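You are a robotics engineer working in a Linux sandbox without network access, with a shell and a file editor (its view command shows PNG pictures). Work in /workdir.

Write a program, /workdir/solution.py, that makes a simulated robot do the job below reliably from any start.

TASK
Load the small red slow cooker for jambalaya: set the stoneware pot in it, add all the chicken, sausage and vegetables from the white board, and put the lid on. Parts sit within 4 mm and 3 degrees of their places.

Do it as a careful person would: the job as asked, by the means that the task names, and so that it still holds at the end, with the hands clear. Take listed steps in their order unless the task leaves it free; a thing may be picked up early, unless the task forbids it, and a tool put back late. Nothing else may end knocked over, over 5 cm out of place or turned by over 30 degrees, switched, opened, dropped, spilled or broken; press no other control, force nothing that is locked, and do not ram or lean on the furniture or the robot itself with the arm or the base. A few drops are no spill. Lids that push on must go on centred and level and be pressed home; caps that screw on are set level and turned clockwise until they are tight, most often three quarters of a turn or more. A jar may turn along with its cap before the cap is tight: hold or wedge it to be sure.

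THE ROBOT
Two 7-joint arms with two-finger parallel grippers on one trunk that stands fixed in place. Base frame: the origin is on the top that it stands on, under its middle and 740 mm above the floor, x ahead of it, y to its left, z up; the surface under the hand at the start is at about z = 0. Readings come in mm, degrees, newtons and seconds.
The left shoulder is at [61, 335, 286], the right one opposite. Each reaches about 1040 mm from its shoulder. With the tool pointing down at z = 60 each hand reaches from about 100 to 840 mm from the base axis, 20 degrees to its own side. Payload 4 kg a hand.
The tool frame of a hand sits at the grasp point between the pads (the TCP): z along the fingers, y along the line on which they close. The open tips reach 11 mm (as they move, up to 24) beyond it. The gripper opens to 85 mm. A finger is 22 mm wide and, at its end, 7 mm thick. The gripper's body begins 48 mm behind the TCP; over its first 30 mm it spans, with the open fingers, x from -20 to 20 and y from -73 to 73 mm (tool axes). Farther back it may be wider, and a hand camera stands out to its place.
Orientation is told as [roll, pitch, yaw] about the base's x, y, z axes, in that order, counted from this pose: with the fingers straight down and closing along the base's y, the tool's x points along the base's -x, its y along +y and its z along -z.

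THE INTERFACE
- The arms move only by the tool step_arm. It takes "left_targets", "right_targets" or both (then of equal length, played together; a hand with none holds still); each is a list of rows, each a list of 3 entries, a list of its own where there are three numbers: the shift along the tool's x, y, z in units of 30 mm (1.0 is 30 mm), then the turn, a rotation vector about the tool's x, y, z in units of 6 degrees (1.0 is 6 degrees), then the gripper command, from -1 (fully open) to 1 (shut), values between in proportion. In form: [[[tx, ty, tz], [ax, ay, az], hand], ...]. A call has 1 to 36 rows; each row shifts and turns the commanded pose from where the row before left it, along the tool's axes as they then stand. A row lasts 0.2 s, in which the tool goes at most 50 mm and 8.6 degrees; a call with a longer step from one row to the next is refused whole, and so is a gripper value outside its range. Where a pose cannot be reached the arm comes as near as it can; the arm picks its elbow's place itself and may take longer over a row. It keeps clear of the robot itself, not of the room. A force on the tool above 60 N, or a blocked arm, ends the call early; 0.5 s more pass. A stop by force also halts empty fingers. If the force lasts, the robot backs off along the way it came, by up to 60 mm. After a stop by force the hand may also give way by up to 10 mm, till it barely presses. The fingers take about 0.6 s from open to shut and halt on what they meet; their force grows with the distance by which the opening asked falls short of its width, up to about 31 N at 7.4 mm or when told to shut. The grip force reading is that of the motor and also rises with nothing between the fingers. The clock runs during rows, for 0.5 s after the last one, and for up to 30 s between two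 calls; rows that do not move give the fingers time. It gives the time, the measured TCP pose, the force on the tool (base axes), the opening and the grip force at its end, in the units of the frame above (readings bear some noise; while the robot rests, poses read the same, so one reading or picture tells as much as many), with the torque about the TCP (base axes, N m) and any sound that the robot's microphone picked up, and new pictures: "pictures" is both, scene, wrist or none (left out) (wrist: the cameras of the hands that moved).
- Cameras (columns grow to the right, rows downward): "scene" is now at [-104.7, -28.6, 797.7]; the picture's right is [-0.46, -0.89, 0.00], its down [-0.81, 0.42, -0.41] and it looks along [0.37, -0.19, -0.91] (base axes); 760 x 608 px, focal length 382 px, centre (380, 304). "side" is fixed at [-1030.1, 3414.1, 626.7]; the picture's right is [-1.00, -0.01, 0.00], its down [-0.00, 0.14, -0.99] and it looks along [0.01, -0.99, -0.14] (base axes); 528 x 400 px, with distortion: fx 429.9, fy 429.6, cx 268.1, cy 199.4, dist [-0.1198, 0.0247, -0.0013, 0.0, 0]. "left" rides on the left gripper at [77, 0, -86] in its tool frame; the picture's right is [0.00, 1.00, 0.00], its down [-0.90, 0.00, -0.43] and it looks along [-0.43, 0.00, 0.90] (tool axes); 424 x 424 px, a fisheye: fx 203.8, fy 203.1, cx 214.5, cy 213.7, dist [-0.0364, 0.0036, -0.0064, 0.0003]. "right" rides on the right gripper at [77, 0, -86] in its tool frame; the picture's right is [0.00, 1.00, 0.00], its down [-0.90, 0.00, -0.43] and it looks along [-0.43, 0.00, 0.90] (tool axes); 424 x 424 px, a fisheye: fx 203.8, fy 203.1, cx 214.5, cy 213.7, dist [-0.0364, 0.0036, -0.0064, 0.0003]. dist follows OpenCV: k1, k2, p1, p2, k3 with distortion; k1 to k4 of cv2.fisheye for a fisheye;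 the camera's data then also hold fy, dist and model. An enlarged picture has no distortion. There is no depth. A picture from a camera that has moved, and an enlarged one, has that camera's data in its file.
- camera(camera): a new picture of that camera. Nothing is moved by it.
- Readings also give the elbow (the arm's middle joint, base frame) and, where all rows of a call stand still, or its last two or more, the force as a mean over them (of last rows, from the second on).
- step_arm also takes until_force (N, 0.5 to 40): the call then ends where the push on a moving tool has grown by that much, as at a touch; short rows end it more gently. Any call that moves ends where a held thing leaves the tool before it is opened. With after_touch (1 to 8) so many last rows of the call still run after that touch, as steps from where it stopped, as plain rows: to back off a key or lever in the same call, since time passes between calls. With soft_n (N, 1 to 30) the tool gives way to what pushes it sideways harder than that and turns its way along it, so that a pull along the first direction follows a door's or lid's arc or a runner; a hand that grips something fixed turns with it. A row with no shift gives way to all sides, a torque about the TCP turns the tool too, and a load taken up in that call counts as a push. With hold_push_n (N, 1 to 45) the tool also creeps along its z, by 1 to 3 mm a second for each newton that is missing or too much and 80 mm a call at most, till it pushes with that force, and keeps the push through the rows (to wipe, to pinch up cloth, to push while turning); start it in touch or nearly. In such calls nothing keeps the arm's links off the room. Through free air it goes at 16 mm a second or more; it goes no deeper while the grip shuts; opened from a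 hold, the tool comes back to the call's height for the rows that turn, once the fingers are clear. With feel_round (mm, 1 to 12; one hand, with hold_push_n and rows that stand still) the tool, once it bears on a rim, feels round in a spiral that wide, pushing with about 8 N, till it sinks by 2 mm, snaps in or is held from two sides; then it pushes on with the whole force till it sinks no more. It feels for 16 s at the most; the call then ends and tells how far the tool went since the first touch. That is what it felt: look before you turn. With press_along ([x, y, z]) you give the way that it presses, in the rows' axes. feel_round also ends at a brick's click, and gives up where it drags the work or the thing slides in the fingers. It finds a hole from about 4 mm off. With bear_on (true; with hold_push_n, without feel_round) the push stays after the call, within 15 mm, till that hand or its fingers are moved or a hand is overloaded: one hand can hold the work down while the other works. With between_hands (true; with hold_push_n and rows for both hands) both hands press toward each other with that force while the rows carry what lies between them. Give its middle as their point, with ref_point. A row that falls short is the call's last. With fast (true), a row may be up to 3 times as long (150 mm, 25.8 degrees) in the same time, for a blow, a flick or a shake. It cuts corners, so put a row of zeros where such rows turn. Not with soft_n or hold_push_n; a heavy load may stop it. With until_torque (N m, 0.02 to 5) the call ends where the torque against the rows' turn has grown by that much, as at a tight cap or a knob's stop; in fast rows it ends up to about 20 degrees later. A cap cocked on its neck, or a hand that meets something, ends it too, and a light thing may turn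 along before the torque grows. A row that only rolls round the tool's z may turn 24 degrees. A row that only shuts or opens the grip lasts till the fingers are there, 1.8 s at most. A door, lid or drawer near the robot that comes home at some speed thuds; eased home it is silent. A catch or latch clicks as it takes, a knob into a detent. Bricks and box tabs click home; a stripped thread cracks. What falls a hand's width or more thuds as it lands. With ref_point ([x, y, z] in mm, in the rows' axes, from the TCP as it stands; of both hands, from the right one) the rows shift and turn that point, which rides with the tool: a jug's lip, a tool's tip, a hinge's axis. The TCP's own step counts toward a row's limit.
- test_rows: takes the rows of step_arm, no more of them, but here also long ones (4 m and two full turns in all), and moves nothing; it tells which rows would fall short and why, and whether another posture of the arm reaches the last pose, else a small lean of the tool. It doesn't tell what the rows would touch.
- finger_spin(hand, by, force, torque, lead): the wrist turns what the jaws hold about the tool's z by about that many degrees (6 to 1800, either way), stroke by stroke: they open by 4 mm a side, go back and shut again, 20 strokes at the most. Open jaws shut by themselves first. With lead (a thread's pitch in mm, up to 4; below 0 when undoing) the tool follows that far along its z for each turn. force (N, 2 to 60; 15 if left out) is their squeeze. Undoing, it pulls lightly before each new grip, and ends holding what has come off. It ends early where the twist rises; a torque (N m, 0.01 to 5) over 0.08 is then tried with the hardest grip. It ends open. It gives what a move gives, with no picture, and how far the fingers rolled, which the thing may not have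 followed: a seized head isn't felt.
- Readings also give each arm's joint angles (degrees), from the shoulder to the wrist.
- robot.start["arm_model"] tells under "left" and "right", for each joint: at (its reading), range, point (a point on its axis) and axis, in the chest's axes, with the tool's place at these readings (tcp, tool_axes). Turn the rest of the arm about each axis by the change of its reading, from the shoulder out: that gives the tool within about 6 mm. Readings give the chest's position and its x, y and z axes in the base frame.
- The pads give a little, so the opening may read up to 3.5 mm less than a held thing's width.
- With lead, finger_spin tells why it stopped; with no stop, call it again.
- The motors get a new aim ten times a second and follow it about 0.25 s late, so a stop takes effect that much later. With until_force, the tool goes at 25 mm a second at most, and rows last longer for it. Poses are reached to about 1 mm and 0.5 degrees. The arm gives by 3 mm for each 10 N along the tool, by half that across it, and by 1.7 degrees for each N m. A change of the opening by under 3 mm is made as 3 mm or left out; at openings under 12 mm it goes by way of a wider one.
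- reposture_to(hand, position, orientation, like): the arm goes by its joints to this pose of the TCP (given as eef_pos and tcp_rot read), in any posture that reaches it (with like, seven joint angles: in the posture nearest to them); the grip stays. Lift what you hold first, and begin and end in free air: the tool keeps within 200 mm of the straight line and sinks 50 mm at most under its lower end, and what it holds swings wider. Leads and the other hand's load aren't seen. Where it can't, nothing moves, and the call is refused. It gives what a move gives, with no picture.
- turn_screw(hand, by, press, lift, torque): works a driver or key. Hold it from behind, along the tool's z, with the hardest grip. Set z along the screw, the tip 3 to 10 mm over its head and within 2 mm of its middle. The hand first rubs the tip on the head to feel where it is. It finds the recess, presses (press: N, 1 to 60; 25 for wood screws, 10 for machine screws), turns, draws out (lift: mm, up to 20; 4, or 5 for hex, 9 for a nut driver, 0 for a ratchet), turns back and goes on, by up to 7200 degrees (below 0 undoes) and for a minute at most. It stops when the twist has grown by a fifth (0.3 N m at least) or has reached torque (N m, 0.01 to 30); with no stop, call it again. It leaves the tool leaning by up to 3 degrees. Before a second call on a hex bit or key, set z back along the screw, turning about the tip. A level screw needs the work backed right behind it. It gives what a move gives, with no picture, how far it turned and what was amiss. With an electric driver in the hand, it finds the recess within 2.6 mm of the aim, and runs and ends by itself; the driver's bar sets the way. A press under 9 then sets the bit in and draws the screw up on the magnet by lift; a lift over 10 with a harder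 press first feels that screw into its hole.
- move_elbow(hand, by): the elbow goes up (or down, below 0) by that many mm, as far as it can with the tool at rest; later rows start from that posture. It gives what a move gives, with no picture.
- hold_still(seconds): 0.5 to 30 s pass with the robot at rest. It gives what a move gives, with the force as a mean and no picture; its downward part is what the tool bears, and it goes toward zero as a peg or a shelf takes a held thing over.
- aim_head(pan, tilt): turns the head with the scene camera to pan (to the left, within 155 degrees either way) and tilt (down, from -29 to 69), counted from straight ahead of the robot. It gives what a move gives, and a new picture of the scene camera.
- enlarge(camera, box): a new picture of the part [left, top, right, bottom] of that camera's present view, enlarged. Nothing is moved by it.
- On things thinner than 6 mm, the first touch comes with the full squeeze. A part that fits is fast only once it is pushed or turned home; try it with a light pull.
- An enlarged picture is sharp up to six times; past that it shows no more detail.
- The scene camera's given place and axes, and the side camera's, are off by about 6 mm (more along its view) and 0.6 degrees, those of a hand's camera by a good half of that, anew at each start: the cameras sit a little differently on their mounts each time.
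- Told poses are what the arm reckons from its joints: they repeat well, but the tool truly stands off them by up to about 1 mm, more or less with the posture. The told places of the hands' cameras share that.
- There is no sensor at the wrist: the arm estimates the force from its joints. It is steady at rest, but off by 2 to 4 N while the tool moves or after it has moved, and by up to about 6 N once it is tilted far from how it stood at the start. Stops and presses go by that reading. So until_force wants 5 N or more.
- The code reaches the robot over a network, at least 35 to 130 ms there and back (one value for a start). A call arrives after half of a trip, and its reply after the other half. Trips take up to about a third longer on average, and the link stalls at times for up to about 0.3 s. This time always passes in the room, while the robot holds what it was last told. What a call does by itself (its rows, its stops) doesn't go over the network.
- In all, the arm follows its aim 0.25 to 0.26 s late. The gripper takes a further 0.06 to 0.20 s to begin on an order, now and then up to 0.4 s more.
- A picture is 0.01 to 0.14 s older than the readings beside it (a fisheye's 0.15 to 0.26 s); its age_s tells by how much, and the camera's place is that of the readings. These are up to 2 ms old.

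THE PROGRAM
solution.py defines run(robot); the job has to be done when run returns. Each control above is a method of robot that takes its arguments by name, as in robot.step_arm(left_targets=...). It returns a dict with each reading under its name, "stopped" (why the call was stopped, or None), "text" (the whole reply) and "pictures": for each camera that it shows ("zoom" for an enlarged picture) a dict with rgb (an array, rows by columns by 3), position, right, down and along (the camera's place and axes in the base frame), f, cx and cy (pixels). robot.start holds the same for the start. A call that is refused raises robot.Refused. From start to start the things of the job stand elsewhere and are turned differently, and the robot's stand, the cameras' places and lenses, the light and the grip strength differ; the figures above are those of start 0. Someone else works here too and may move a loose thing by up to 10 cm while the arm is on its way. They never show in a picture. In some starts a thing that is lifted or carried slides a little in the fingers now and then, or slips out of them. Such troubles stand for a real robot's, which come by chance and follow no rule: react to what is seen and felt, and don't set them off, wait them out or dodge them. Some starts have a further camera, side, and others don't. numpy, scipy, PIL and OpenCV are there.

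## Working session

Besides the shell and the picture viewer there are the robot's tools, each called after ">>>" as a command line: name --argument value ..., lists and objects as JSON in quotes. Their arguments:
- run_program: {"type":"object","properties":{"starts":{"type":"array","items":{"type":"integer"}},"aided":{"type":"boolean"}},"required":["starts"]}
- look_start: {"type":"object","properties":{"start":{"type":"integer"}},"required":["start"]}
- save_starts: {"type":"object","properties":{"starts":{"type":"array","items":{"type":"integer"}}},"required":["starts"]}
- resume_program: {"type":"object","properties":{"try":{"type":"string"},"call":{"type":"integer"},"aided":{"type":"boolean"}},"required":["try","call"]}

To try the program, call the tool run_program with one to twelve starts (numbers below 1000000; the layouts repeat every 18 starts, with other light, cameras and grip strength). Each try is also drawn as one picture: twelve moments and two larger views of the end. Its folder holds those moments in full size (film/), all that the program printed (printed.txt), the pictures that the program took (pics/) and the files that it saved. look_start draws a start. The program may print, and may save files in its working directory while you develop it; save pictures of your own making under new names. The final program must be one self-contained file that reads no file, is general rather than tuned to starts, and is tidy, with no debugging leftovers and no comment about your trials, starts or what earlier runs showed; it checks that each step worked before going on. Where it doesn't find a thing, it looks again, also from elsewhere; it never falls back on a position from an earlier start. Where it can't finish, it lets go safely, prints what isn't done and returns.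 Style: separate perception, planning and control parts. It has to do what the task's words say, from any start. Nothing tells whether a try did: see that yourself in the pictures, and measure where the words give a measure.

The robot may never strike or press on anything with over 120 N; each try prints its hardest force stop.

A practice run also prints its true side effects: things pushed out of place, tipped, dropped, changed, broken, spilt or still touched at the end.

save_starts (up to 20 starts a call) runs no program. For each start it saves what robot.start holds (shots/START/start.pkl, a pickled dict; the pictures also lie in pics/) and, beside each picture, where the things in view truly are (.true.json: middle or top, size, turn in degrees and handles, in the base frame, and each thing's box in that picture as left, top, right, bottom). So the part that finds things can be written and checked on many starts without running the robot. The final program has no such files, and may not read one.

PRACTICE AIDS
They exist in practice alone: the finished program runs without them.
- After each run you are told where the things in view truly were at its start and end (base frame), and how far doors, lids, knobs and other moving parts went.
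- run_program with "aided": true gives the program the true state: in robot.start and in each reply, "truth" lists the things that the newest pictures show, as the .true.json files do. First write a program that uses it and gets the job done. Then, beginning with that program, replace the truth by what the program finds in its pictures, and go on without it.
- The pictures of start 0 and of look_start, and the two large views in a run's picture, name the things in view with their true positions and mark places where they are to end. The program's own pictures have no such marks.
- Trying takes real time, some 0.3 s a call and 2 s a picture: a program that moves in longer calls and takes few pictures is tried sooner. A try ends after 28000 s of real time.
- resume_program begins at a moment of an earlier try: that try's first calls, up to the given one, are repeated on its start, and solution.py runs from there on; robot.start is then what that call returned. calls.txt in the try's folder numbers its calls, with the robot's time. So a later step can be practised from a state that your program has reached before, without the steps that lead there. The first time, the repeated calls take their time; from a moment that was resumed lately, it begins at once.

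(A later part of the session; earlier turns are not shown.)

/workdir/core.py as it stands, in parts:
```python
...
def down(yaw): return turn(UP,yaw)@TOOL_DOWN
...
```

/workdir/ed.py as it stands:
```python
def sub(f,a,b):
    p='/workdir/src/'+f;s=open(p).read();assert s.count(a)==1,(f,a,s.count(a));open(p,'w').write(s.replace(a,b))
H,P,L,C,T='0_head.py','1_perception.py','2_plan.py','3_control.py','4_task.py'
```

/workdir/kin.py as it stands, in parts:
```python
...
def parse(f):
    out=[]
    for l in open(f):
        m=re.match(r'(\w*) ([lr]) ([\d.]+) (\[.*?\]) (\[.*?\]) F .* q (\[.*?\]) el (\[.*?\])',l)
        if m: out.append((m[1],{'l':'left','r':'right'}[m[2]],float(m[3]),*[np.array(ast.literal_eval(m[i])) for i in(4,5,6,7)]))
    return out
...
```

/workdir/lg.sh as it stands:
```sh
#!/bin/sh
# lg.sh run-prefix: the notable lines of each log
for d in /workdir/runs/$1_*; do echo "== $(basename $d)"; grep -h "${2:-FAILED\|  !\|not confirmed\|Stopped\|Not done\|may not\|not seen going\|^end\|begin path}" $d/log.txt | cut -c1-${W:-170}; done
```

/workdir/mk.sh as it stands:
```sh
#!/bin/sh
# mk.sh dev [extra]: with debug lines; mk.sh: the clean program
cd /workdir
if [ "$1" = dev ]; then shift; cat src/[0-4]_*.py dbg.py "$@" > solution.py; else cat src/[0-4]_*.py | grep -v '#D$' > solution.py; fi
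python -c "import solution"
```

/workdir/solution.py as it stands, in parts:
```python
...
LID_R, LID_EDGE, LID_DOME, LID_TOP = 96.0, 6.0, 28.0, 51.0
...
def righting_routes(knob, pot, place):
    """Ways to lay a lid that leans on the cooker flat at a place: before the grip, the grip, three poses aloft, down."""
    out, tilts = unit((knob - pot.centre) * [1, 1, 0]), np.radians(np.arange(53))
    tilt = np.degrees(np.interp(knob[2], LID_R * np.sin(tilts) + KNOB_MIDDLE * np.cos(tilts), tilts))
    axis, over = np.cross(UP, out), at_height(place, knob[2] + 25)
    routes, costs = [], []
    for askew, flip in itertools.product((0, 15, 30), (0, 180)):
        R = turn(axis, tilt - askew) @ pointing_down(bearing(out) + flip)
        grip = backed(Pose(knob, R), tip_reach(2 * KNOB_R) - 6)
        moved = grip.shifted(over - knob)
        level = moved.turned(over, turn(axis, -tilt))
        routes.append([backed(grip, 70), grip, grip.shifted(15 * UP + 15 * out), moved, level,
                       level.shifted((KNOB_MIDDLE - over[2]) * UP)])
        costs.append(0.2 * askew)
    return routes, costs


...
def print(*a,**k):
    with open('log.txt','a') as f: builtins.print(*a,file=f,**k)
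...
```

```bash
cd /workdir && sed -n 250,570p src/4_task.py
```

```text
class FoodAdding:
    """Brings the food into the pot, piece by piece in the recipe's order."""

    TRIES = 6
    SQUEEZE = 4.5  # how far the fingers are asked past the first touch

    def __init__(self, worker):
        self.worker, self.scene = worker, worker.scene
        self.added, self.tried, self.grips, self.lost = [], [], [], False

    def add_all(self):
        for kind, count in RECIPE.items():
            self.add_listed([kind])
            for _ in range(2):
                if self.added.count(kind) < count:
                    self.search([kind])
        for _ in range(3):
            count = len(self.added)
            self.search(list(RECIPE))
            if len(self.added) == count:
                break
        if len(self.added) < sum(RECIPE.values()) and self.scene.food:
            raise Failure("a piece of food can't be picked up")

    def search(self, kinds):
        """Looks for further pieces on the table and, once one has been lost on the way, on the pot's rim."""
        self.worker.survey()
        if self.lost:
            self.clear_rim()
        self.add_listed(kinds)

    def clear_rim(self):
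        arm = self.worker.main
        for tries in range(self.TRIES):
            view = self.worker.look_at(arm, self.scene.pot.centre + POT_TOP * UP, 280)
            pieces = pieces_on_rim(view, self.scene.pot, self.scene.food) if view else []
            print('rim',[(p.kind,p.centre-self.scene.pot.centre) for p in pieces])  #D
            if not pieces:
                return
            with contextlib.suppress(Failure):
                self.bring(arm, pieces[0], recheck=False, gently=tries < 3)

    def tries_at(self, piece):
        return sum(level_distance(piece.centre, place) < 25 for place in self.tried)

    def add_listed(self, kinds):
        while len(self.tried) < 10 * self.TRIES:
            self.worker.check_knocks()
            pieces = [p for p in self.scene.food if p.kind in kinds and self.tries_at(p) < self.TRIES]
            if not pieces:
                return
            piece = min(pieces, key=lambda p: (kinds.index(p.kind), p.centre[1]))
            tries = self.tries_at(piece)
            self.tried.append(piece.centre)
            with contextlib.suppress(Failure):
                self.add(piece, kinds, tries)

    def add(self, piece, kinds, tries):
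        arm = self.arms_for(piece)[-1 if tries in (3, 4) else 0]
        print('piece',piece.kind,piece.centre,arm.side,'tries',tries,'t',arm.link.latest['time_s'])  #D
        if arm not in self.worker.calibrated:
            self.calibrate_on(arm, piece)
        piece = self.inspect(arm, piece, tries)
        if piece is None or piece.kind not in kinds:
            print('  not confirmed',piece and piece.kind)  #D
            return
        self.bring(arm, piece, recheck=tries < 2, gently=tries < 3)
        self.scene.food.remove(piece)

    def bring(self, arm, piece, recheck, gently):
        route = self.pick(arm, piece, recheck, gently)
        try:
            self.drop(arm)
        except Failure:
            if arm.carries_food():
                self.put_back(arm, route)
            else:
                self.lost = True
            raise
        self.added.append(piece.kind)

    def arms_for(self, piece):
        """The arms that reach the pot, best first: the one that set it, unless the other is clearly better placed."""
        grips = [route[1] for route in piece_routes(piece, (0, -25, 25), (0,))[0]]
        drops = [route[1] for route in drop_routes(self.scene.pot, np.zeros((0, 3)))[0]]

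        def merit(arm):
            postures = arm.kin.postures(grips, rolls=(-30, 0, 30))[0]
            obstacles = Obstacles(self.scene, [self.worker.other(arm).kin.column() + Kinematics.GUARD])
            room = Planner(arm.kin, obstacles, 50).room(postures).max() if len(postures) else -np.inf
            return np.clip(room, -20, 20) + 10 * arm.kin.reaches(drops).mean() + 6 * (arm is self.worker.main)

        able = [arm for arm in self.worker.arms if arm.kin.reaches(hover_poses(self.scene.pot)).mean() > 0.3]
        return sorted(able or self.worker.arms, key=merit, reverse=True)

    def calibrate_on(self, arm, piece):
        """Centres the arm's camera by two looks at a piece, if the arm can take them."""
        across, seen = self.worker.yaws_across(arm, piece.centre), []
        for yaws in (across, across + 180):
            view = self.worker.look_at(arm, piece.centre, 220, yaws, leans=(0,))
            near = self.worker.sightings(view, Grid.around(piece.centre, 70, 1.25)) if view else []
            seen += [p for p in near if level_distance(p.centre, piece.centre) < 18][:1]
        if len(seen) == 2 and level_distance(seen[0].centre, seen[1].centre) < 18:
            centre_camera(arm.camera, *seen)
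            self.worker.calibrated.add(arm)

    def inspect(self, arm, piece, tries):
        """Looks closely at a listed piece and renews the list around it. Returns its new sighting, or None."""
        yaws = [yaw + 135 * tries for yaw in range(-90, 91, 30)] if tries else ALL_YAWS
        view = self.worker.look_at(arm, piece.centre, 220, yaws)
        if view is None:
            raise Failure("the piece can't be looked at")
        seen = self.worker.sightings(view, Grid.around(piece.centre, 170, 1.25))
        seen.sort(key=lambda p: -level_distance(p.centre, piece.centre))
        self.scene.food.remove(piece)
        self.scene.note([p for p in seen if level_distance(p.centre, piece.centre) < 135])
        return seen[-1] if seen and level_distance(seen[-1].centre, piece.centre) < 20 else None

    def plan_pick(self, arm, piece):
        """The best way to take the piece, upright if there is room, and its width there. Shuns grips that failed."""
        neighbours = [np.array([(*p.centre, FOOD_R)]) for p in self.scene.food if p is not piece]
        below = self.scene.lid if self.scene.floor_at(piece.centre) else None
        planner, choices = self.worker.planner(arm, without=below, balls=neighbours), []
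        shunned = [bearing(grip.R[:, 1]) - 90 for grip in self.grips if level_distance(grip.p, piece.centre) < 25]
        for pitches, rolls in (((0,), (0,)), ((-24, -12, 12, 24), (0,)), ((-42, -30, 0, 30, 42), (-10, 0, 10))):
            routes, costs, widths = piece_routes(piece, pitches, rolls, shunned)
            plan = planner.choose(arm.q, routes, costs, wanted=12.0)
            choices += [(plan, widths[plan.index])] if plan else []
            if plan and plan.score > 4:
                break
        if not choices:
            raise Failure("there is no free way to the piece")
        return max(choices, key=lambda choice: choice[0].score)

    def pick(self, arm, piece, recheck, gently):
        arm.grip(50)
        plan, width = self.plan_pick(arm, piece)
        before, grip, lifted, away = plan.route
        self.grips.append(grip)
        self.worker.begin(arm, plan)
        print('  grasp',piece.centre,'slant',round(piece.slant),'score',round(plan.score,1),'width',round(width),'tcp',grip.p,'lean',round(np.degrees(np.arccos(min(1,-grip.R[2,2])))));check(self.worker,'piece',piece)  #D
        if recheck:
            seen = pieces_on_table(arm.look(), Grid.around(piece.centre, 70, 1.25), self.scene.cooker)
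            if not any(level_distance(p.centre, piece.centre) < 14 for p in seen):
                raise Failure("the piece is not where it was seen")
        opening = max(width + 18, arm.opening)
        arm.move(backed(grip, 36), speed=100, opening=opening)
        short = arm.feel(grip, speed=25, force=6)
        if short > 8:
            arm.move(before, speed=80)
            raise Failure("the fingers don't get down beside the piece")
        if short > 0.1:
            arm.move(arm.aim.shifted(3 * UP), speed=20)  # the tips come forward as they close
        tender = gently and piece.kind == "tomato"  # it dents at once, so the first touch has to hold it
        if not arm.pinch(width, 0 if tender else self.SQUEEZE):
            arm.let_go(opening, before)
            raise Failure("the piece is not gripped")
        arm.move(lifted, away, speed=80)
        if not arm.carries_food():
            raise Failure("the piece has slipped from the fingers")
        return plan.route

    def hover(self, arm):
        """Carries the piece over the middle of the pot. Returns the view from there."""
        for recheck in (True, False):
            self.worker.begin(arm, self.worker.plan_to(arm, hover_poses(self.scene.pot)))
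            view = arm.look()
            if not recheck or stands_there(view, POT_RIM, self.scene.pot):
                return view
            self.worker.measure_pot(arm)

    def drop(self, arm):
        contents = find_contents(self.hover(arm), self.scene.pot)
        opening = arm.width + 12
        routes = drop_routes(self.scene.pot, contents)
        plan = self.worker.planner(arm, opening=opening).choose(arm.q, *routes, wanted=10.0)
        self.worker.begin(arm, plan)
        above, low = plan.route
        held = arm.carries_food()
        arm.move(backed(low, 25), speed=120)
        arm.feel(low, slack=25, speed=25, force=5)
        print('  drop',low.p-self.scene.pot.centre,'score',round(plan.score,1),'contents',len(contents),'w',arm.width,arm.reading('grasp_force'))  #D
        arm.let_go(opening, above)
        if not held:
            raise Failure("the piece has slipped from the fingers")

    def put_back(self, arm, route):
        before, grip, lifted, away = route
        self.worker.begin(arm, self.worker.planner(arm).choose(arm.q, [[away, lifted]], [0.0]))
        arm.move(lifted, grip.shifted(2 * UP), speed=60)
        arm.let_go(arm.width + 12, before)


class LidClosing:
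    """Lays the lid into the pot's recess."""

    def __init__(self, worker, pot_setting):
        self.worker, self.scene, self.pot_setting = worker, worker.scene, pot_setting

    def put_on(self, tries):
        if not self.scene.lid:
            raise Failure("the lid is not found")
        arm, on_table = self.worker.main, self.scene.lid.centre[2] < POT_SEAT
        if on_table and tries:
            self.lay_flat(arm, tries)
        self.worker.measure_pot(arm)
        if on_table:
            self.pot_setting.align(at_first=1.6)
        if not self.is_on(arm):
            self.carry(arm, recheck=tries < 3)
            if not self.is_on(arm):
                raise Failure("the lid is not in the middle of the pot")

    def lay_flat(self, arm, tries):
        """If the lid has fallen and leans on the cooker, takes it by its knob and lays it where it lay before."""
        pot, place = self.scene.pot, self.scene.lid.centre
        way = bearing(place - pot.centre)
        near = pot.centre + (COOKER_R + 60) * heading(way) + (LID_R - POT_SEAT) * UP
        views = [self.worker.look_at(arm, near + 70 * heading(way + 40 * tries + side), 290, leans=(0,), safe=290)
                 for side in (0, 120, 240)]
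        knob = find_knob([view for view in views if view], pot, near)
        if knob is None or knob[2] < LID_TOP + 10:
            return
        arm.grip(60)
        planner = self.worker.planner(arm, without=self.scene.lid)
        plan = planner.choose(arm.q, *righting_routes(knob, pot, place), safe=290)
        self.worker.begin(arm, plan)
        before, grip, *aloft, down = plan.route
        print('  righting',round(plan.score,1),plan.index,grip.p,truth(arm.link.seen,'small glass'))  #D
        if arm.feel(grip, force=5) > 10 or not 24 < arm.grip(0, 3) < 36:
            arm.let_go(60, before)
            raise Failure("the leaning lid's knob is not gripped")
        arm.move(*aloft, speed=50, spin=20)
        arm.feel(down.shifted(-8 * UP), slack=30, speed=25)
        arm.let_go(60, backed(arm.aim, 70))

    def is_on(self, arm):
        """Looks down at the lid to renew its place. Tells whether it lies in the middle of the pot."""
        known = self.scene.lid.centre
        view = self.worker.look_at(arm, known, 240)
        circle = view and (trace_circle(view, LID_BAND, known) if known[2] > POT_SEAT else find_lid(view, known))
        if not circle or circle.share < 0.3:
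            raise Failure("the lid is not seen")
        self.scene.lid = Vessel(at_height(circle.centre, known[2]))
        check(self.worker,'lid',self.scene.lid)  #D
        pot = known[2] > POT_SEAT and trace_circle(view, POT_RIM, self.scene.pot.centre)
        if pot: print('lid on',circle.centre-pot.centre,round(circle.share,2),round(circle.radius,1))  #D
        return bool(pot) and level_distance(pot.centre, circle.centre) < 3.5

    def carry(self, arm, recheck):
        lid, pot = self.scene.lid, self.scene.pot
        arm.grip(55)
        plan = self.worker.planner(arm, without=lid).choose(arm.q, *lid_routes(lid, pot))
        self.worker.begin(arm, plan)
        before, grip, aloft, over, seated = plan.route
        if recheck and not stands_there(arm.look(), LID_BAND if lid.centre[2] > POT_SEAT else LID_RIM, lid):
            raise Failure("the lid is not where it was seen")
        arm.move(backed(grip, 25), speed=100)
        if arm.feel(grip) > 4 or not 24 < arm.grip(0, 3) < 33:
            arm.let_go(55, before)
            raise Failure("the lid's knob is not gripped")
        trouble = arm.move(aloft, over, speed=90, spin=20)
        place = pot.centre + POT_LEDGE * UP
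        if not trouble:
            band = trace_circle(arm.look(), LID_BAND, place + over.p - seated.p, reach=10)
            print('  in hand',band and (band.centre-place,band.share,band.radius))  #D
            off = level_distance(band.centre, place) if band and band.share > 0.3 else 0
            if 1.5 < off < 10 and abs(band.radius - LID_BAND.radius) < 1.5:  # half a rim tells no finer than 1.5 mm
                seated = seated.shifted((place - band.centre) * [1, 1, 0] * (1 - 1.5 / off))
            arm.move(Pose(at_height(seated.p, over.p[2]), seated.R), speed=20)
            if arm.feel(seated.shifted(-5 * UP), slack=9, speed=12, force=6) > 9.5:
                trouble = "the lid doesn't sink into the pot"
        if not arm.holds:
            if level_distance(arm.aim.p, place) < POT_INNER_R / 2:
                self.scene.lid = Vessel(at_height(arm.aim.p, place[2]))
            arm.let_go(55, backed(arm.aim, 40))
            raise Failure("the lid has slipped from the fingers")
        if trouble:
            arm.move(Pose(at_height(arm.aim.p, aloft.p[2]), arm.aim.R), aloft, speed=90, spin=20)
            arm.feel(grip.shifted(-3 * UP), slack=12, speed=25)
            arm.let_go(55, before)
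            raise Failure(trouble)
        arm.let_go(55, backed(seated, 60))
        self.scene.lid = Vessel(place)


def run(robot):
    worker = Worker(robot)
    pot, food = PotSetting(worker), FoodAdding(worker)
    lid = LidClosing(worker, pot)
    undone = ["adding the food", "putting the lid on"]
    try:
        worker.survey()
        worker.persist(pot.put_in, 6)
        pot.align()
        food.add_all()
        undone.remove("adding the food")
        missing = sum(RECIPE.values()) - len(food.added)
        if missing > 0:
            print(f"{missing} piece(s) of the recipe were not seen going in, and none is seen left outside.")
        worker.persist(lid.put_on, 6)
        undone.remove("putting the lid on")
    except (Failure, robot.Refused) as failure:
        print(f"Stopped, as {failure}.")
    for arm in worker.arms:
        arm.set_down()
        worker.park(arm)
    if not pot.is_true(1.8):
        undone.insert(0, "setting the pot true in the cooker")
    print(f"Not done: {', '.join(undone)}." if undone else "The cooker is loaded.")
    print('end',worker.link.latest['time_s'],food.added)  #D
```

```bash
cd /workdir && python - <<'E'
from ed import *
sub(T,"if knob is None or knob[2] < LID_TOP + 10:","if knob is None or knob[2] < LID_TOP + 15:")
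sub(L,'"""Ways to lay a lid that leans on the cooker flat at a place: before the grip, the grip, three poses aloft, down."""','"""Ways to lay a leaning lid flat at a place: before the grip, the grip, three poses aloft, down."""')
E
./mk.sh; awk 'length>120{print FILENAME": "FNR": "length}' solution.py; python -m pyflakes solution.py 2>&1 | head; wc -l solution.py; ./mk.sh dev; cat dbg.py
```

```text
python3.13: No module named pyflakes
1872 solution.py
np.set_printoptions(precision=1,suppress=True,linewidth=200,legacy='1.25')
STD=('time_s','left_','right_','chest','head pan','stops so')
def extra(r): return ' | '.join(l for l in r['text'].split('\n') if not l.startswith(STD) and 'joints allow' not in l)
def show(a,tag=''):
    r=a.link.latest;h=a.side
    print(tag,h[0],r['time_s'],r[h+'_eef_pos'],r[h+'_tcp_rot'],'err',np.round(a.aim.gap(a.pose),1),'F',r[h+'_force'],'M',r[h+'_moment'],'w',r[h+'_gripper_width'],'q',np.round(r[h+'_joint angles']).astype(int))
def truth(r,name):
    t=r.get('truth',[]);t=t['things'] if isinstance(t,dict) else t
    return [a for a in t if name in a['name'] and 'size' in a]
def watch(link,control,reply):
    link.n=getattr(link,'n',0)+1
    if reply.get("pictures"): link.seen=reply;link.pics=getattr(link,"pics",[])+[link.n]
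    x=extra(reply) if control!='camera' else ''
    if x and 'as much as was asked' not in x: print('    !',link.n,control,x[:260])
def check(job,what,v):
    r=job.link.seen;n={'cooker':'slow cooker','pot':'stoneware','lid':'small glass','piece':''}[what]
    T=truth(r,n);out=f'  {what} {v.centre} {getattr(v,"yaw",None) and round(v.yaw,1)}'
    if T:
        t=min(T,key=lambda t:level_distance(t['centre'],v.centre));c=np.array(t['centre'],float)
        if what=='cooker': c=c+8*heading(t['yaw']-90)
        out+=f" TRUE {t['name']} err {(v.centre-c)[:2]} z {t['foot_top_z']} yaw {t['yaw']} tilt {t['tilt']}"
        if getattr(v,'yaw',None) is not None: out+=f" yawerr {wrap(v.yaw-t['yaw'],180):.1f}"
    if T or what!='piece': print(out)
def report(job):
    s=job.scene;print('SURVEY t',job.link.latest['time_s'],s.walls,'leaf',[np.r_[a[:2],b[:2]].round() for a,b in s.leaflets],*[(n,getattr(s,n) and getattr(s,n).centre) for n in('cooker','pot','lid')])
    print('   ',len(s.food),*[f'{p.kind}({p.centre[0]:.0f},{p.centre[1]:.0f})' for p in sorted(s.food,key=lambda p:p.kind)])
import builtins
def print(*a,**k):
    with open('log.txt','a') as f: builtins.print(*a,file=f,**k)
import sys
_add=FoodAdding.add
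def _logged(self,*a):
    try: _add(self,*a)
    except Failure as f: print('FAILED piece',f);raise
FoodAdding.add=_logged
```

>>> run_program --starts '[108,109,110,111,112,113]' --aided true

```text
start 108: the program ran to its end; ended at 1083 s after 711 calls; force stops 0; side effects: none; picture: runs/049_start108/film.png
truly, at the start (base frame, mm): small red slow cooker middle [306.0, -190.0, 59.0], turned -90.0 degrees; black stoneware pot middle [286.0, -476.0, 48.0], turned -84.0 degrees; chicken piece middle [333.0, 53.0, 20.0], turned -175.0 degrees; chicken piece middle [307.0, 1.0, 20.0], turned -146.0 degrees; tomato chunk middle [336.0, 107.0, 18.0], turned 9.0 degrees; tomato chunk middle [240.0, 5.0, 18.0], turned 173.0 degrees; celery piece middle [84.0, 42.0, 9.0], turned 159.0 degrees; celery piece middle [49.0, 135.0, 9.0], turned 154.0 degrees; bell pepper piece middle [221.0, 131.0, 17.0], turned 9.0 degrees; onion wedge middle [420.0, 147.0, 10.0], turned 121.0 degrees; sausage piece middle [151.0, 111.0, 17.0], turned 82.0 degrees; sausage piece middle [390.0, 207.0, 12.0], turned -101.0 degrees; sausage piece middle [244.0, 178.0, 20.0], turned -101.0 degrees; small glass lid middle [504.0, -46.0, 26.0], turned -95.0 degrees; shrimp platter leaflet middle [592.0, 285.0, 133.0], turned -90.0 degrees; cooked shrimp middle [399.0, 309.0, 16.0], turned -5.0 degrees
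truly, at the end (base frame, mm): small red slow cooker middle [306.0, -190.0, 59.0], turned -90.0 degrees; black stoneware pot middle [298.0, -190.0, 84.0], turned -90.0 degrees; chicken piece middle [288.0, -170.0, 54.0], turned -162.0 degrees; chicken piece middle [344.0, -190.0, 54.0], turned 179.0 degrees; tomato chunk middle [297.0, -237.0, 73.0], turned -93.0 degrees; tomato chunk middle [292.0, -125.0, 57.0], turned -60.0 degrees; celery piece middle [266.0, -171.0, 76.0], turned 56.0 degrees; celery piece middle [280.0, -247.0, 51.0], turned -176.0 degrees; bell pepper piece middle [239.0, -156.0, 58.0], turned -172.0 degrees; onion wedge middle [246.0, -186.0, 51.0], turned -28.0 degrees; sausage piece middle [324.0, -239.0, 54.0], turned 15.0 degrees; sausage piece middle [321.0, -152.0, 54.0], turned -41.0 degrees; sausage piece middle [286.0, -210.0, 54.0], turned -69.0 degrees; small glass lid middle [298.0, -189.0, 150.0], turned -95.0 degrees; jambalaya leaflet middle [561.0, -405.0, 133.0], turned -86.0 degrees; cooked shrimp middle [219.0, 475.0, 16.0], turned -20.0 degrees
truly, parts that move: small cooker dial turns from 0 (shut) to 180 (open) degrees: 0 at the start, 0 to 0 on the way, 0 at the end

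start 109: the program ran to its end; ended at 978 s after 617 calls; force stops 0; side effects: none; picture: runs/049_start109/film.png
truly, at the start (base frame, mm): small red slow cooker middle [356.0, -140.0, 59.0], turned -90.0 degrees; black stoneware pot middle [320.0, -481.0, 48.0], turned -138.0 degrees; chicken piece middle [358.0, 97.0, 20.0], turned 115.0 degrees; chicken piece middle [262.0, 32.0, 20.0], turned 78.0 degrees; tomato chunk middle [469.0, 212.0, 10.0], turned -81.0 degrees; tomato chunk middle [372.0, 170.0, 18.0], turned -26.0 degrees; celery piece middle [269.0, 108.0, 17.0], turned 108.0 degrees; celery piece middle [315.0, 300.0, 14.0], turned 143.0 degrees; bell pepper piece middle [144.0, 157.0, 9.0], turned -33.0 degrees; onion wedge middle [138.0, 90.0, 10.0], turned -171.0 degrees; sausage piece middle [159.0, 9.0, 12.0], turned 48.0 degrees; sausage piece middle [177.0, -172.0, 12.0], turned 61.0 degrees; sausage piece middle [102.0, 229.0, 12.0], turned -134.0 degrees; small glass lid middle [567.0, 5.0, 26.0], turned -99.0 degrees; small cooker dial middle [227.0, -140.0, 49.0], turned to 0.0 degrees (shut 0.0, open 180.0); white cutting board middle [319.0, 137.0, 4.0], turned -90.0 degrees
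truly, at the end (base frame, mm): small red slow cooker middle [356.0, -140.0, 59.0], turned -90.0 degrees; black stoneware pot middle [350.0, -140.0, 84.0], turned -89.0 degrees; chicken piece middle [372.0, -177.0, 54.0], turned 125.0 degrees; chicken piece middle [371.0, -139.0, 54.0], turned 65.0 degrees; tomato chunk middle [395.0, -116.0, 57.0], turned 156.0 degrees; tomato chunk middle [413.0, -141.0, 57.0], turned 167.0 degrees; celery piece middle [330.0, -119.0, 62.0], turned 104.0 degrees; celery piece middle [329.0, -182.0, 51.0], turned 67.0 degrees; bell pepper piece middle [306.0, -140.0, 75.0], turned 0.0 degrees; onion wedge middle [347.0, -156.0, 52.0], turned 157.0 degrees; sausage piece middle [350.0, -96.0, 54.0], turned 6.0 degrees; sausage piece middle [303.0, -168.0, 54.0], turned 86.0 degrees; sausage piece middle [304.0, -114.0, 54.0], turned 117.0 degrees; small glass lid middle [351.0, -140.0, 150.0], turned -99.0 degrees; cooked shrimp middle [269.0, 525.0, 16.0], turned -20.0 degrees; cooked shrimp middle [268.0, 442.0, 16.0], turned 20.0 degrees
truly, parts that move: small cooker dial turns from 0 (shut) to 180 (open) degrees: 0 at the start, 0 to 0 on the way, 0 at the end

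start 110: the program ran to its end; ended at 1006 s after 635 calls; force stops 0; side effects: none; picture: runs/049_start110/film.png
truly, at the start (base frame, mm): small red slow cooker middle [304.0, -392.0, 59.0], turned -83.0 degrees; black stoneware pot middle [242.0, -705.0, 48.0], turned -7.0 degrees; chicken piece middle [112.0, -51.0, 12.0], turned 10.0 degrees; chicken piece middle [110.0, -236.0, 12.0], turned 31.0 degrees; tomato chunk middle [475.0, -31.0, 10.0], turned -91.0 degrees; tomato chunk middle [372.0, -9.0, 18.0], turned 81.0 degrees; celery piece middle [44.0, -160.0, 9.0], turned -65.0 degrees; celery piece middle [370.0, -81.0, 17.0], turned 139.0 degrees; bell pepper piece middle [286.0, -155.0, 17.0], turned -51.0 degrees; onion wedge middle [308.0, -76.0, 18.0], turned 136.0 degrees; sausage piece middle [289.0, -12.0, 20.0], turned -147.0 degrees; sausage piece middle [157.0, 42.0, 12.0], turned -97.0 degrees; sausage piece middle [217.0, -93.0, 20.0], turned -65.0 degrees; small glass lid middle [554.0, -243.0, 26.0], turned -90.0 degrees; jambalaya leaflet middle [620.0, -619.0, 133.0], turned -90.0 degrees; shrimp platter leaflet middle [642.0, 85.0, 133.0], turned -90.0 degrees
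truly, at the end (base frame, mm): small red slow cooker middle [304.0, -392.0, 59.0], turned -83.0 degrees; black stoneware pot middle [295.0, -392.0, 84.0], turned -82.0 degrees; chicken piece middle [332.0, -372.0, 54.0], turned -151.0 degrees; tomato chunk middle [345.0, -432.0, 56.0], turned -158.0 degrees; tomato chunk middle [316.0, -352.0, 72.0], turned 57.0 degrees; celery piece middle [284.0, -399.0, 51.0], turned -170.0 degrees; sausage piece middle [288.0, -358.0, 56.0], turned -101.0 degrees; sausage piece middle [350.0, -402.0, 56.0], turned -62.0 degrees; small glass lid middle [295.0, -392.0, 150.0], turned -90.0 degrees; blue shrimp platter middle [368.0, 480.0, 12.0], turned -90.0 degrees
truly, parts that move: small cooker dial turns from 0 (shut) to 180 (open) degrees: 0 at the start, 0 to 0 on the way, 0 at the end

start 111: the program ran to its end; ended at 1125 s after 722 calls; force stops 0; side effects: none; picture: runs/049_start111/film.png
truly, at the start (base frame, mm): small red slow cooker middle [264.0, -250.0, 59.0], turned -86.0 degrees; black stoneware pot middle [265.0, -552.0, 48.0], turned -100.0 degrees; chicken piece middle [198.0, -63.0, 20.0], turned 152.0 degrees; chicken piece middle [334.0, 127.0, 20.0], turned -157.0 degrees; tomato chunk middle [274.0, 4.0, 18.0], turned 18.0 degrees; tomato chunk middle [423.0, 145.0, 10.0], turned -81.0 degrees; celery piece middle [187.0, 5.0, 17.0], turned 144.0 degrees; celery piece middle [252.0, 197.0, 13.0], turned -108.0 degrees; bell pepper piece middle [433.0, 85.0, 9.0], turned 118.0 degrees; onion wedge middle [44.0, -142.0, 10.0], turned 40.0 degrees; sausage piece middle [108.0, 53.0, 12.0], turned -92.0 degrees; sausage piece middle [343.0, 18.0, 20.0], turned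 120.0 degrees; sausage piece middle [317.0, 183.0, 17.0], turned 116.0 degrees; small glass lid middle [509.0, -95.0, 26.0], turned -81.0 degrees; shrimp platter leaflet middle [592.0, 235.0, 133.0], turned -90.0 degrees; jambalaya leaflet middle [579.0, -447.0, 133.0], turned -85.0 degrees
truly, at the end (base frame, mm): small red slow cooker middle [264.0, -250.0, 59.0], turned -86.0 degrees; black stoneware pot middle [257.0, -251.0, 84.0], turned -86.0 degrees; chicken piece middle [249.0, -271.0, 54.0], turned -147.0 degrees; chicken piece middle [281.0, -212.0, 54.0], turned -121.0 degrees; tomato chunk middle [226.0, -270.0, 81.0], turned 34.0 degrees; tomato chunk middle [314.0, -287.0, 56.0], turned -123.0 degrees; celery piece middle [250.0, -233.0, 51.0], turned 62.0 degrees; celery piece middle [208.0, -284.0, 58.0], turned -133.0 degrees; bell pepper piece middle [281.0, -257.0, 51.0], turned 103.0 degrees; onion wedge middle [284.0, -291.0, 52.0], turned 144.0 degrees; sausage piece middle [309.0, -252.0, 54.0], turned -93.0 degrees; sausage piece middle [215.0, -252.0, 54.0], turned 37.0 degrees; sausage piece middle [231.0, -205.0, 54.0], turned -35.0 degrees; small glass lid middle [257.0, -251.0, 150.0], turned -81.0 degrees; cooked shrimp middle [219.0, 425.0, 16.0], turned -20.0 degrees; blue shrimp platter middle [318.0, 630.0, 12.0], turned -90.0 degrees
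truly, parts that move: small cooker dial turns from 0 (shut) to 180 (open) degrees: 0 at the start, 0 to 0 on the way, 0 at the end

start 112: the program ran to its end; ended at 981 s after 599 calls; force stops 0; side effects: none; picture: runs/049_start112/film.png
truly, at the start (base frame, mm): small red slow cooker middle [356.0, -290.0, 59.0], turned -90.0 degrees; black stoneware pot middle [368.0, -611.0, 48.0], turned 26.0 degrees; chicken piece middle [505.0, 79.0, 12.0], turned -125.0 degrees; chicken piece middle [75.0, 91.0, 12.0], turned 89.0 degrees; tomato chunk middle [130.0, 200.0, 10.0], turned 83.0 degrees; tomato chunk middle [105.0, -101.0, 10.0], turned -60.0 degrees; celery piece middle [318.0, 143.0, 9.0], turned 97.0 degrees; celery piece middle [172.0, -258.0, 9.0], turned -1.0 degrees; bell pepper piece middle [178.0, -68.0, 9.0], turned -2.0 degrees; onion wedge middle [372.0, -27.0, 18.0], turned 30.0 degrees; sausage piece middle [294.0, -50.0, 20.0], turned 90.0 degrees; sausage piece middle [412.0, 115.0, 16.0], turned 128.0 degrees; sausage piece middle [294.0, 0.0, 20.0], turned 64.0 degrees; small glass lid middle [548.0, -149.0, 26.0], turned -100.0 degrees; cooked shrimp middle [359.0, 209.0, 16.0], turned -10.0 degrees; white cutting board middle [306.0, -2.0, 4.0], turned -90.0 degrees
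truly, at the end (base frame, mm): small red slow cooker middle [356.0, -290.0, 59.0], turned -90.0 degrees; black stoneware pot middle [349.0, -290.0, 84.0], turned 90.0 degrees; chicken piece middle [361.0, -310.0, 54.0], turned 119.0 degrees; chicken piece middle [337.0, -271.0, 54.0], turned -47.0 degrees; tomato chunk middle [348.0, -246.0, 75.0], turned -5.0 degrees; celery piece middle [380.0, -343.0, 58.0], turned -48.0 degrees; celery piece middle [312.0, -271.0, 80.0], turned 53.0 degrees; sausage piece middle [328.0, -328.0, 54.0], turned -85.0 degrees; sausage piece middle [386.0, -291.0, 54.0], turned 123.0 degrees; sausage piece middle [372.0, -251.0, 54.0], turned -13.0 degrees; small glass lid middle [350.0, -291.0, 150.0], turned -100.0 degrees; small cooker dial middle [227.0, -290.0, 49.0], turned to 0.0 degrees (shut 0.0, open 180.0); blue shrimp platter middle [368.0, 580.0, 12.0], turned -90.0 degrees
truly, parts that move: small cooker dial turns from 0 (shut) to 180 (open) degrees: 0 at the start, 0 to 0 on the way, 0 at the end

start 113: the program ran to its end; ended at 967 s after 573 calls; force stops 0; side effects: none; picture: runs/049_start113/film.png
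truly, at the start (base frame, mm): small red slow cooker middle [355.0, -290.0, 59.0], turned -90.0 degrees; black stoneware pot middle [315.0, -614.0, 48.0], turned 31.0 degrees; chicken piece middle [57.0, 84.0, 12.0], turned -43.0 degrees; chicken piece middle [391.0, -87.0, 20.0], turned 104.0 degrees; tomato chunk middle [126.0, -92.0, 10.0], turned -82.0 degrees; tomato chunk middle [221.0, 86.0, 18.0], turned 12.0 degrees; celery piece middle [351.0, 103.0, 17.0], turned -122.0 degrees; celery piece middle [471.0, 21.0, 9.0], turned -62.0 degrees; bell pepper piece middle [233.0, 154.0, 14.0], turned -68.0 degrees; onion wedge middle [282.0, -71.0, 18.0], turned 56.0 degrees; sausage piece middle [114.0, -192.0, 12.0], turned 169.0 degrees; sausage piece middle [444.0, 96.0, 12.0], turned 12.0 degrees; sausage piece middle [52.0, -83.0, 12.0], turned -147.0 degrees; small glass lid middle [548.0, -142.0, 26.0], turned -95.0 degrees; shrimp platter leaflet middle [642.0, 185.0, 133.0], turned -90.0 degrees; jambalaya leaflet middle [642.0, -476.0, 133.0], turned -90.0 degrees
truly, at the end (base frame, mm): small red slow cooker middle [355.0, -290.0, 59.0], turned -90.0 degrees; black stoneware pot middle [347.0, -290.0, 84.0], turned 90.0 degrees; chicken piece middle [374.0, -286.0, 54.0], turned -76.0 degrees; chicken piece middle [347.0, -248.0, 54.0], turned 90.0 degrees; tomato chunk middle [368.0, -251.0, 79.0], turned -119.0 degrees; tomato chunk middle [352.0, -352.0, 59.0], turned -67.0 degrees; celery piece middle [381.0, -233.0, 58.0], turned -3.0 degrees; celery piece middle [327.0, -335.0, 52.0], turned -118.0 degrees; bell pepper piece middle [309.0, -268.0, 72.0], turned -28.0 degrees; sausage piece middle [336.0, -283.0, 54.0], turned 109.0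 degrees; sausage piece middle [370.0, -328.0, 54.0], turned 41.0 degrees; sausage piece middle [312.0, -310.0, 54.0], turned -67.0 degrees; small glass lid middle [349.0, -290.0, 150.0], turned -95.0 degrees; small cooker dial middle [226.0, -289.0, 49.0], turned to 0.0 degrees (shut 0.0, open 180.0); blue shrimp platter middle [368.0, 580.0, 12.0], turned -90.0 degrees
truly, parts that move: small cooker dial turns from 0 (shut) to 180 (open) degrees: 0 at the start, 0 to 0 on the way, 0 at the end
```

```bash
cd /workdir && W=170 ./lg.sh 049 "FAILED\|  !\|Stopped\|Not done\|not seen going\|^end\|lid on\|loaded"
```

```text
== 049_start108
FAILED piece the piece is not gripped
    ! 489 step_arm stopped in row 3 (right hand): the held thing left the tool; the commanded pose is now the measured one
FAILED piece the right arm was stopped (stopped in row 3 (right hand): the held thing left the tool; the commanded pose is now the measured one)
1 piece(s) of the recipe were not seen going in, and none is seen left outside.
lid on [-0.1  0.9  0.5] 1.0 91.0
The cooker is loaded.
end 1083.2 ['chicken', 'chicken', 'sausage', 'sausage', 'sausage', 'onion', 'pepper', 'celery', 'tomato', 'tomato']
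== 049_start109
    ! 414 step_arm stopped in row 2 (right hand): the held thing left the tool; the commanded pose is now the measured one
    ! 509 step_arm heard: thud
FAILED piece the piece has slipped from the fingers
lid on [1.7 0.6 0.5] 1.0 91.1
The cooker is loaded.
end 978.2 ['chicken', 'chicken', 'sausage', 'sausage', 'sausage', 'onion', 'pepper', 'celery', 'celery', 'tomato', 'tomato']
== 049_start110
FAILED piece the piece is not gripped
lid on [-0.3  0.5  0.5] 0.99 91.0
The cooker is loaded.
end 1006.1 ['chicken', 'chicken', 'sausage', 'sausage', 'sausage', 'onion', 'pepper', 'celery', 'celery', 'tomato', 'tomato']
== 049_start111
FAILED piece the piece is not gripped
FAILED piece the piece has slipped from the fingers
lid on [-0.7 -0.2  0.5] 0.96 90.7
The cooker is loaded.
end 1124.8 ['chicken', 'chicken', 'sausage', 'sausage', 'sausage', 'onion', 'pepper', 'celery', 'celery', 'tomato', 'tomato']
== 049_start112
lid on [ 0.7 -0.   0.5] 0.99 91.1
The cooker is loaded.
end 980.7 ['chicken', 'chicken', 'sausage', 'sausage', 'sausage', 'onion', 'pepper', 'celery', 'celery', 'tomato', 'tomato']
== 049_start113
lid on [ 2.1 -0.5  0.5] 1.0 91.1
The cooker is loaded.
end 966.5 ['chicken', 'chicken', 'sausage', 'sausage', 'sausage', 'onion', 'pepper', 'celery', 'celery', 'tomato', 'tomato']
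```

```bash
cd /workdir && cp -r src src_bak_049 && ./mk.sh && grep -n "print(\|#D\|open(\|truth\|show(\|check(\|report(\|watch(\|sys\." solution.py; grep -n "#" solution.py | cut -c1-170; python - <<'E'
import ast,builtins,re
src=open('solution.py').read();t=ast.parse(src)
names=[n.name for n in ast.walk(t) if isinstance(n,(ast.FunctionDef,ast.ClassDef))]
for n in ast.walk(t):
    if isinstance(n,ast.Name) and isinstance(n.ctx,ast.Store): names.append(n.id)
print('unused:',sorted({n for n in names if len(re.findall(r'\b'+n+r'\b',src))<2}))
E
```

```text
849:    def in_the_open(self, place):
1431:                  if fixtures.in_the_open(piece.centre) and fixtures.in_sight(view.eye, piece.centre)]
1862:            print(f"{missing} piece(s) of the recipe were not seen going in, and none is seen left outside.")
1866:        print(f"Stopped, as {failure}.")
1872:    print(f"Not done: {', '.join(undone)}." if undone else "The cooker is loaded.")
15:# What the leaflet puts into the pot, in its order.
18:# Shapes of the things.
29:# The robot.
96:# ---------------------------------------------------------------------------
97:# Perception
98:# ---------------------------------------------------------------------------
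100:# Colours are told as (light, pink, cool): log ratios, counted from the table's wood.
103:NEUTRAL = 0.33  # how cool grey, white and black things are
131:    # Beyond this angle the lens shows nothing; from this slope on, the gripper may be in the way.
512:# Kinds of food by their pink and cool; a sausage shows its cut face or its skin.
664:# ---------------------------------------------------------------------------
665:# Planning
666:# ---------------------------------------------------------------------------
699:    # Inside these joint ranges the arm follows rows with the least joint motion.
703:    # Space that the robot keeps between its two arms, as an addition to a ball.
883:    # Room that the links want more than the hand does.
915:            least[np.linalg.norm(spin, axis=1) > np.radians(170)] = -np.inf  # half a turn may go either way
1059:    twist = np.clip(twist + np.clip(0.15 * twist, -0.6, 0.6), -40, 40)  # the fingers give a little
1151:# ---------------------------------------------------------------------------
1152:# Control
1153:# ---------------------------------------------------------------------------
1331:# ---------------------------------------------------------------------------
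1332:# The job
1333:# ---------------------------------------------------------------------------
1576:    SQUEEZE = 4.5  # how far the fingers are asked past the first touch
1720:            arm.move(arm.aim.shifted(3 * UP), speed=20)  # the tips come forward as they close
1721:        tender = gently and piece.kind == "tomato"  # it dents at once, so the first touch has to hold it
1830:            if 1.5 < off < 10 and abs(band.radius - LID_BAND.radius) < 1.5:  # half a rim tells no finer than 1.5 mm
unused: []
```

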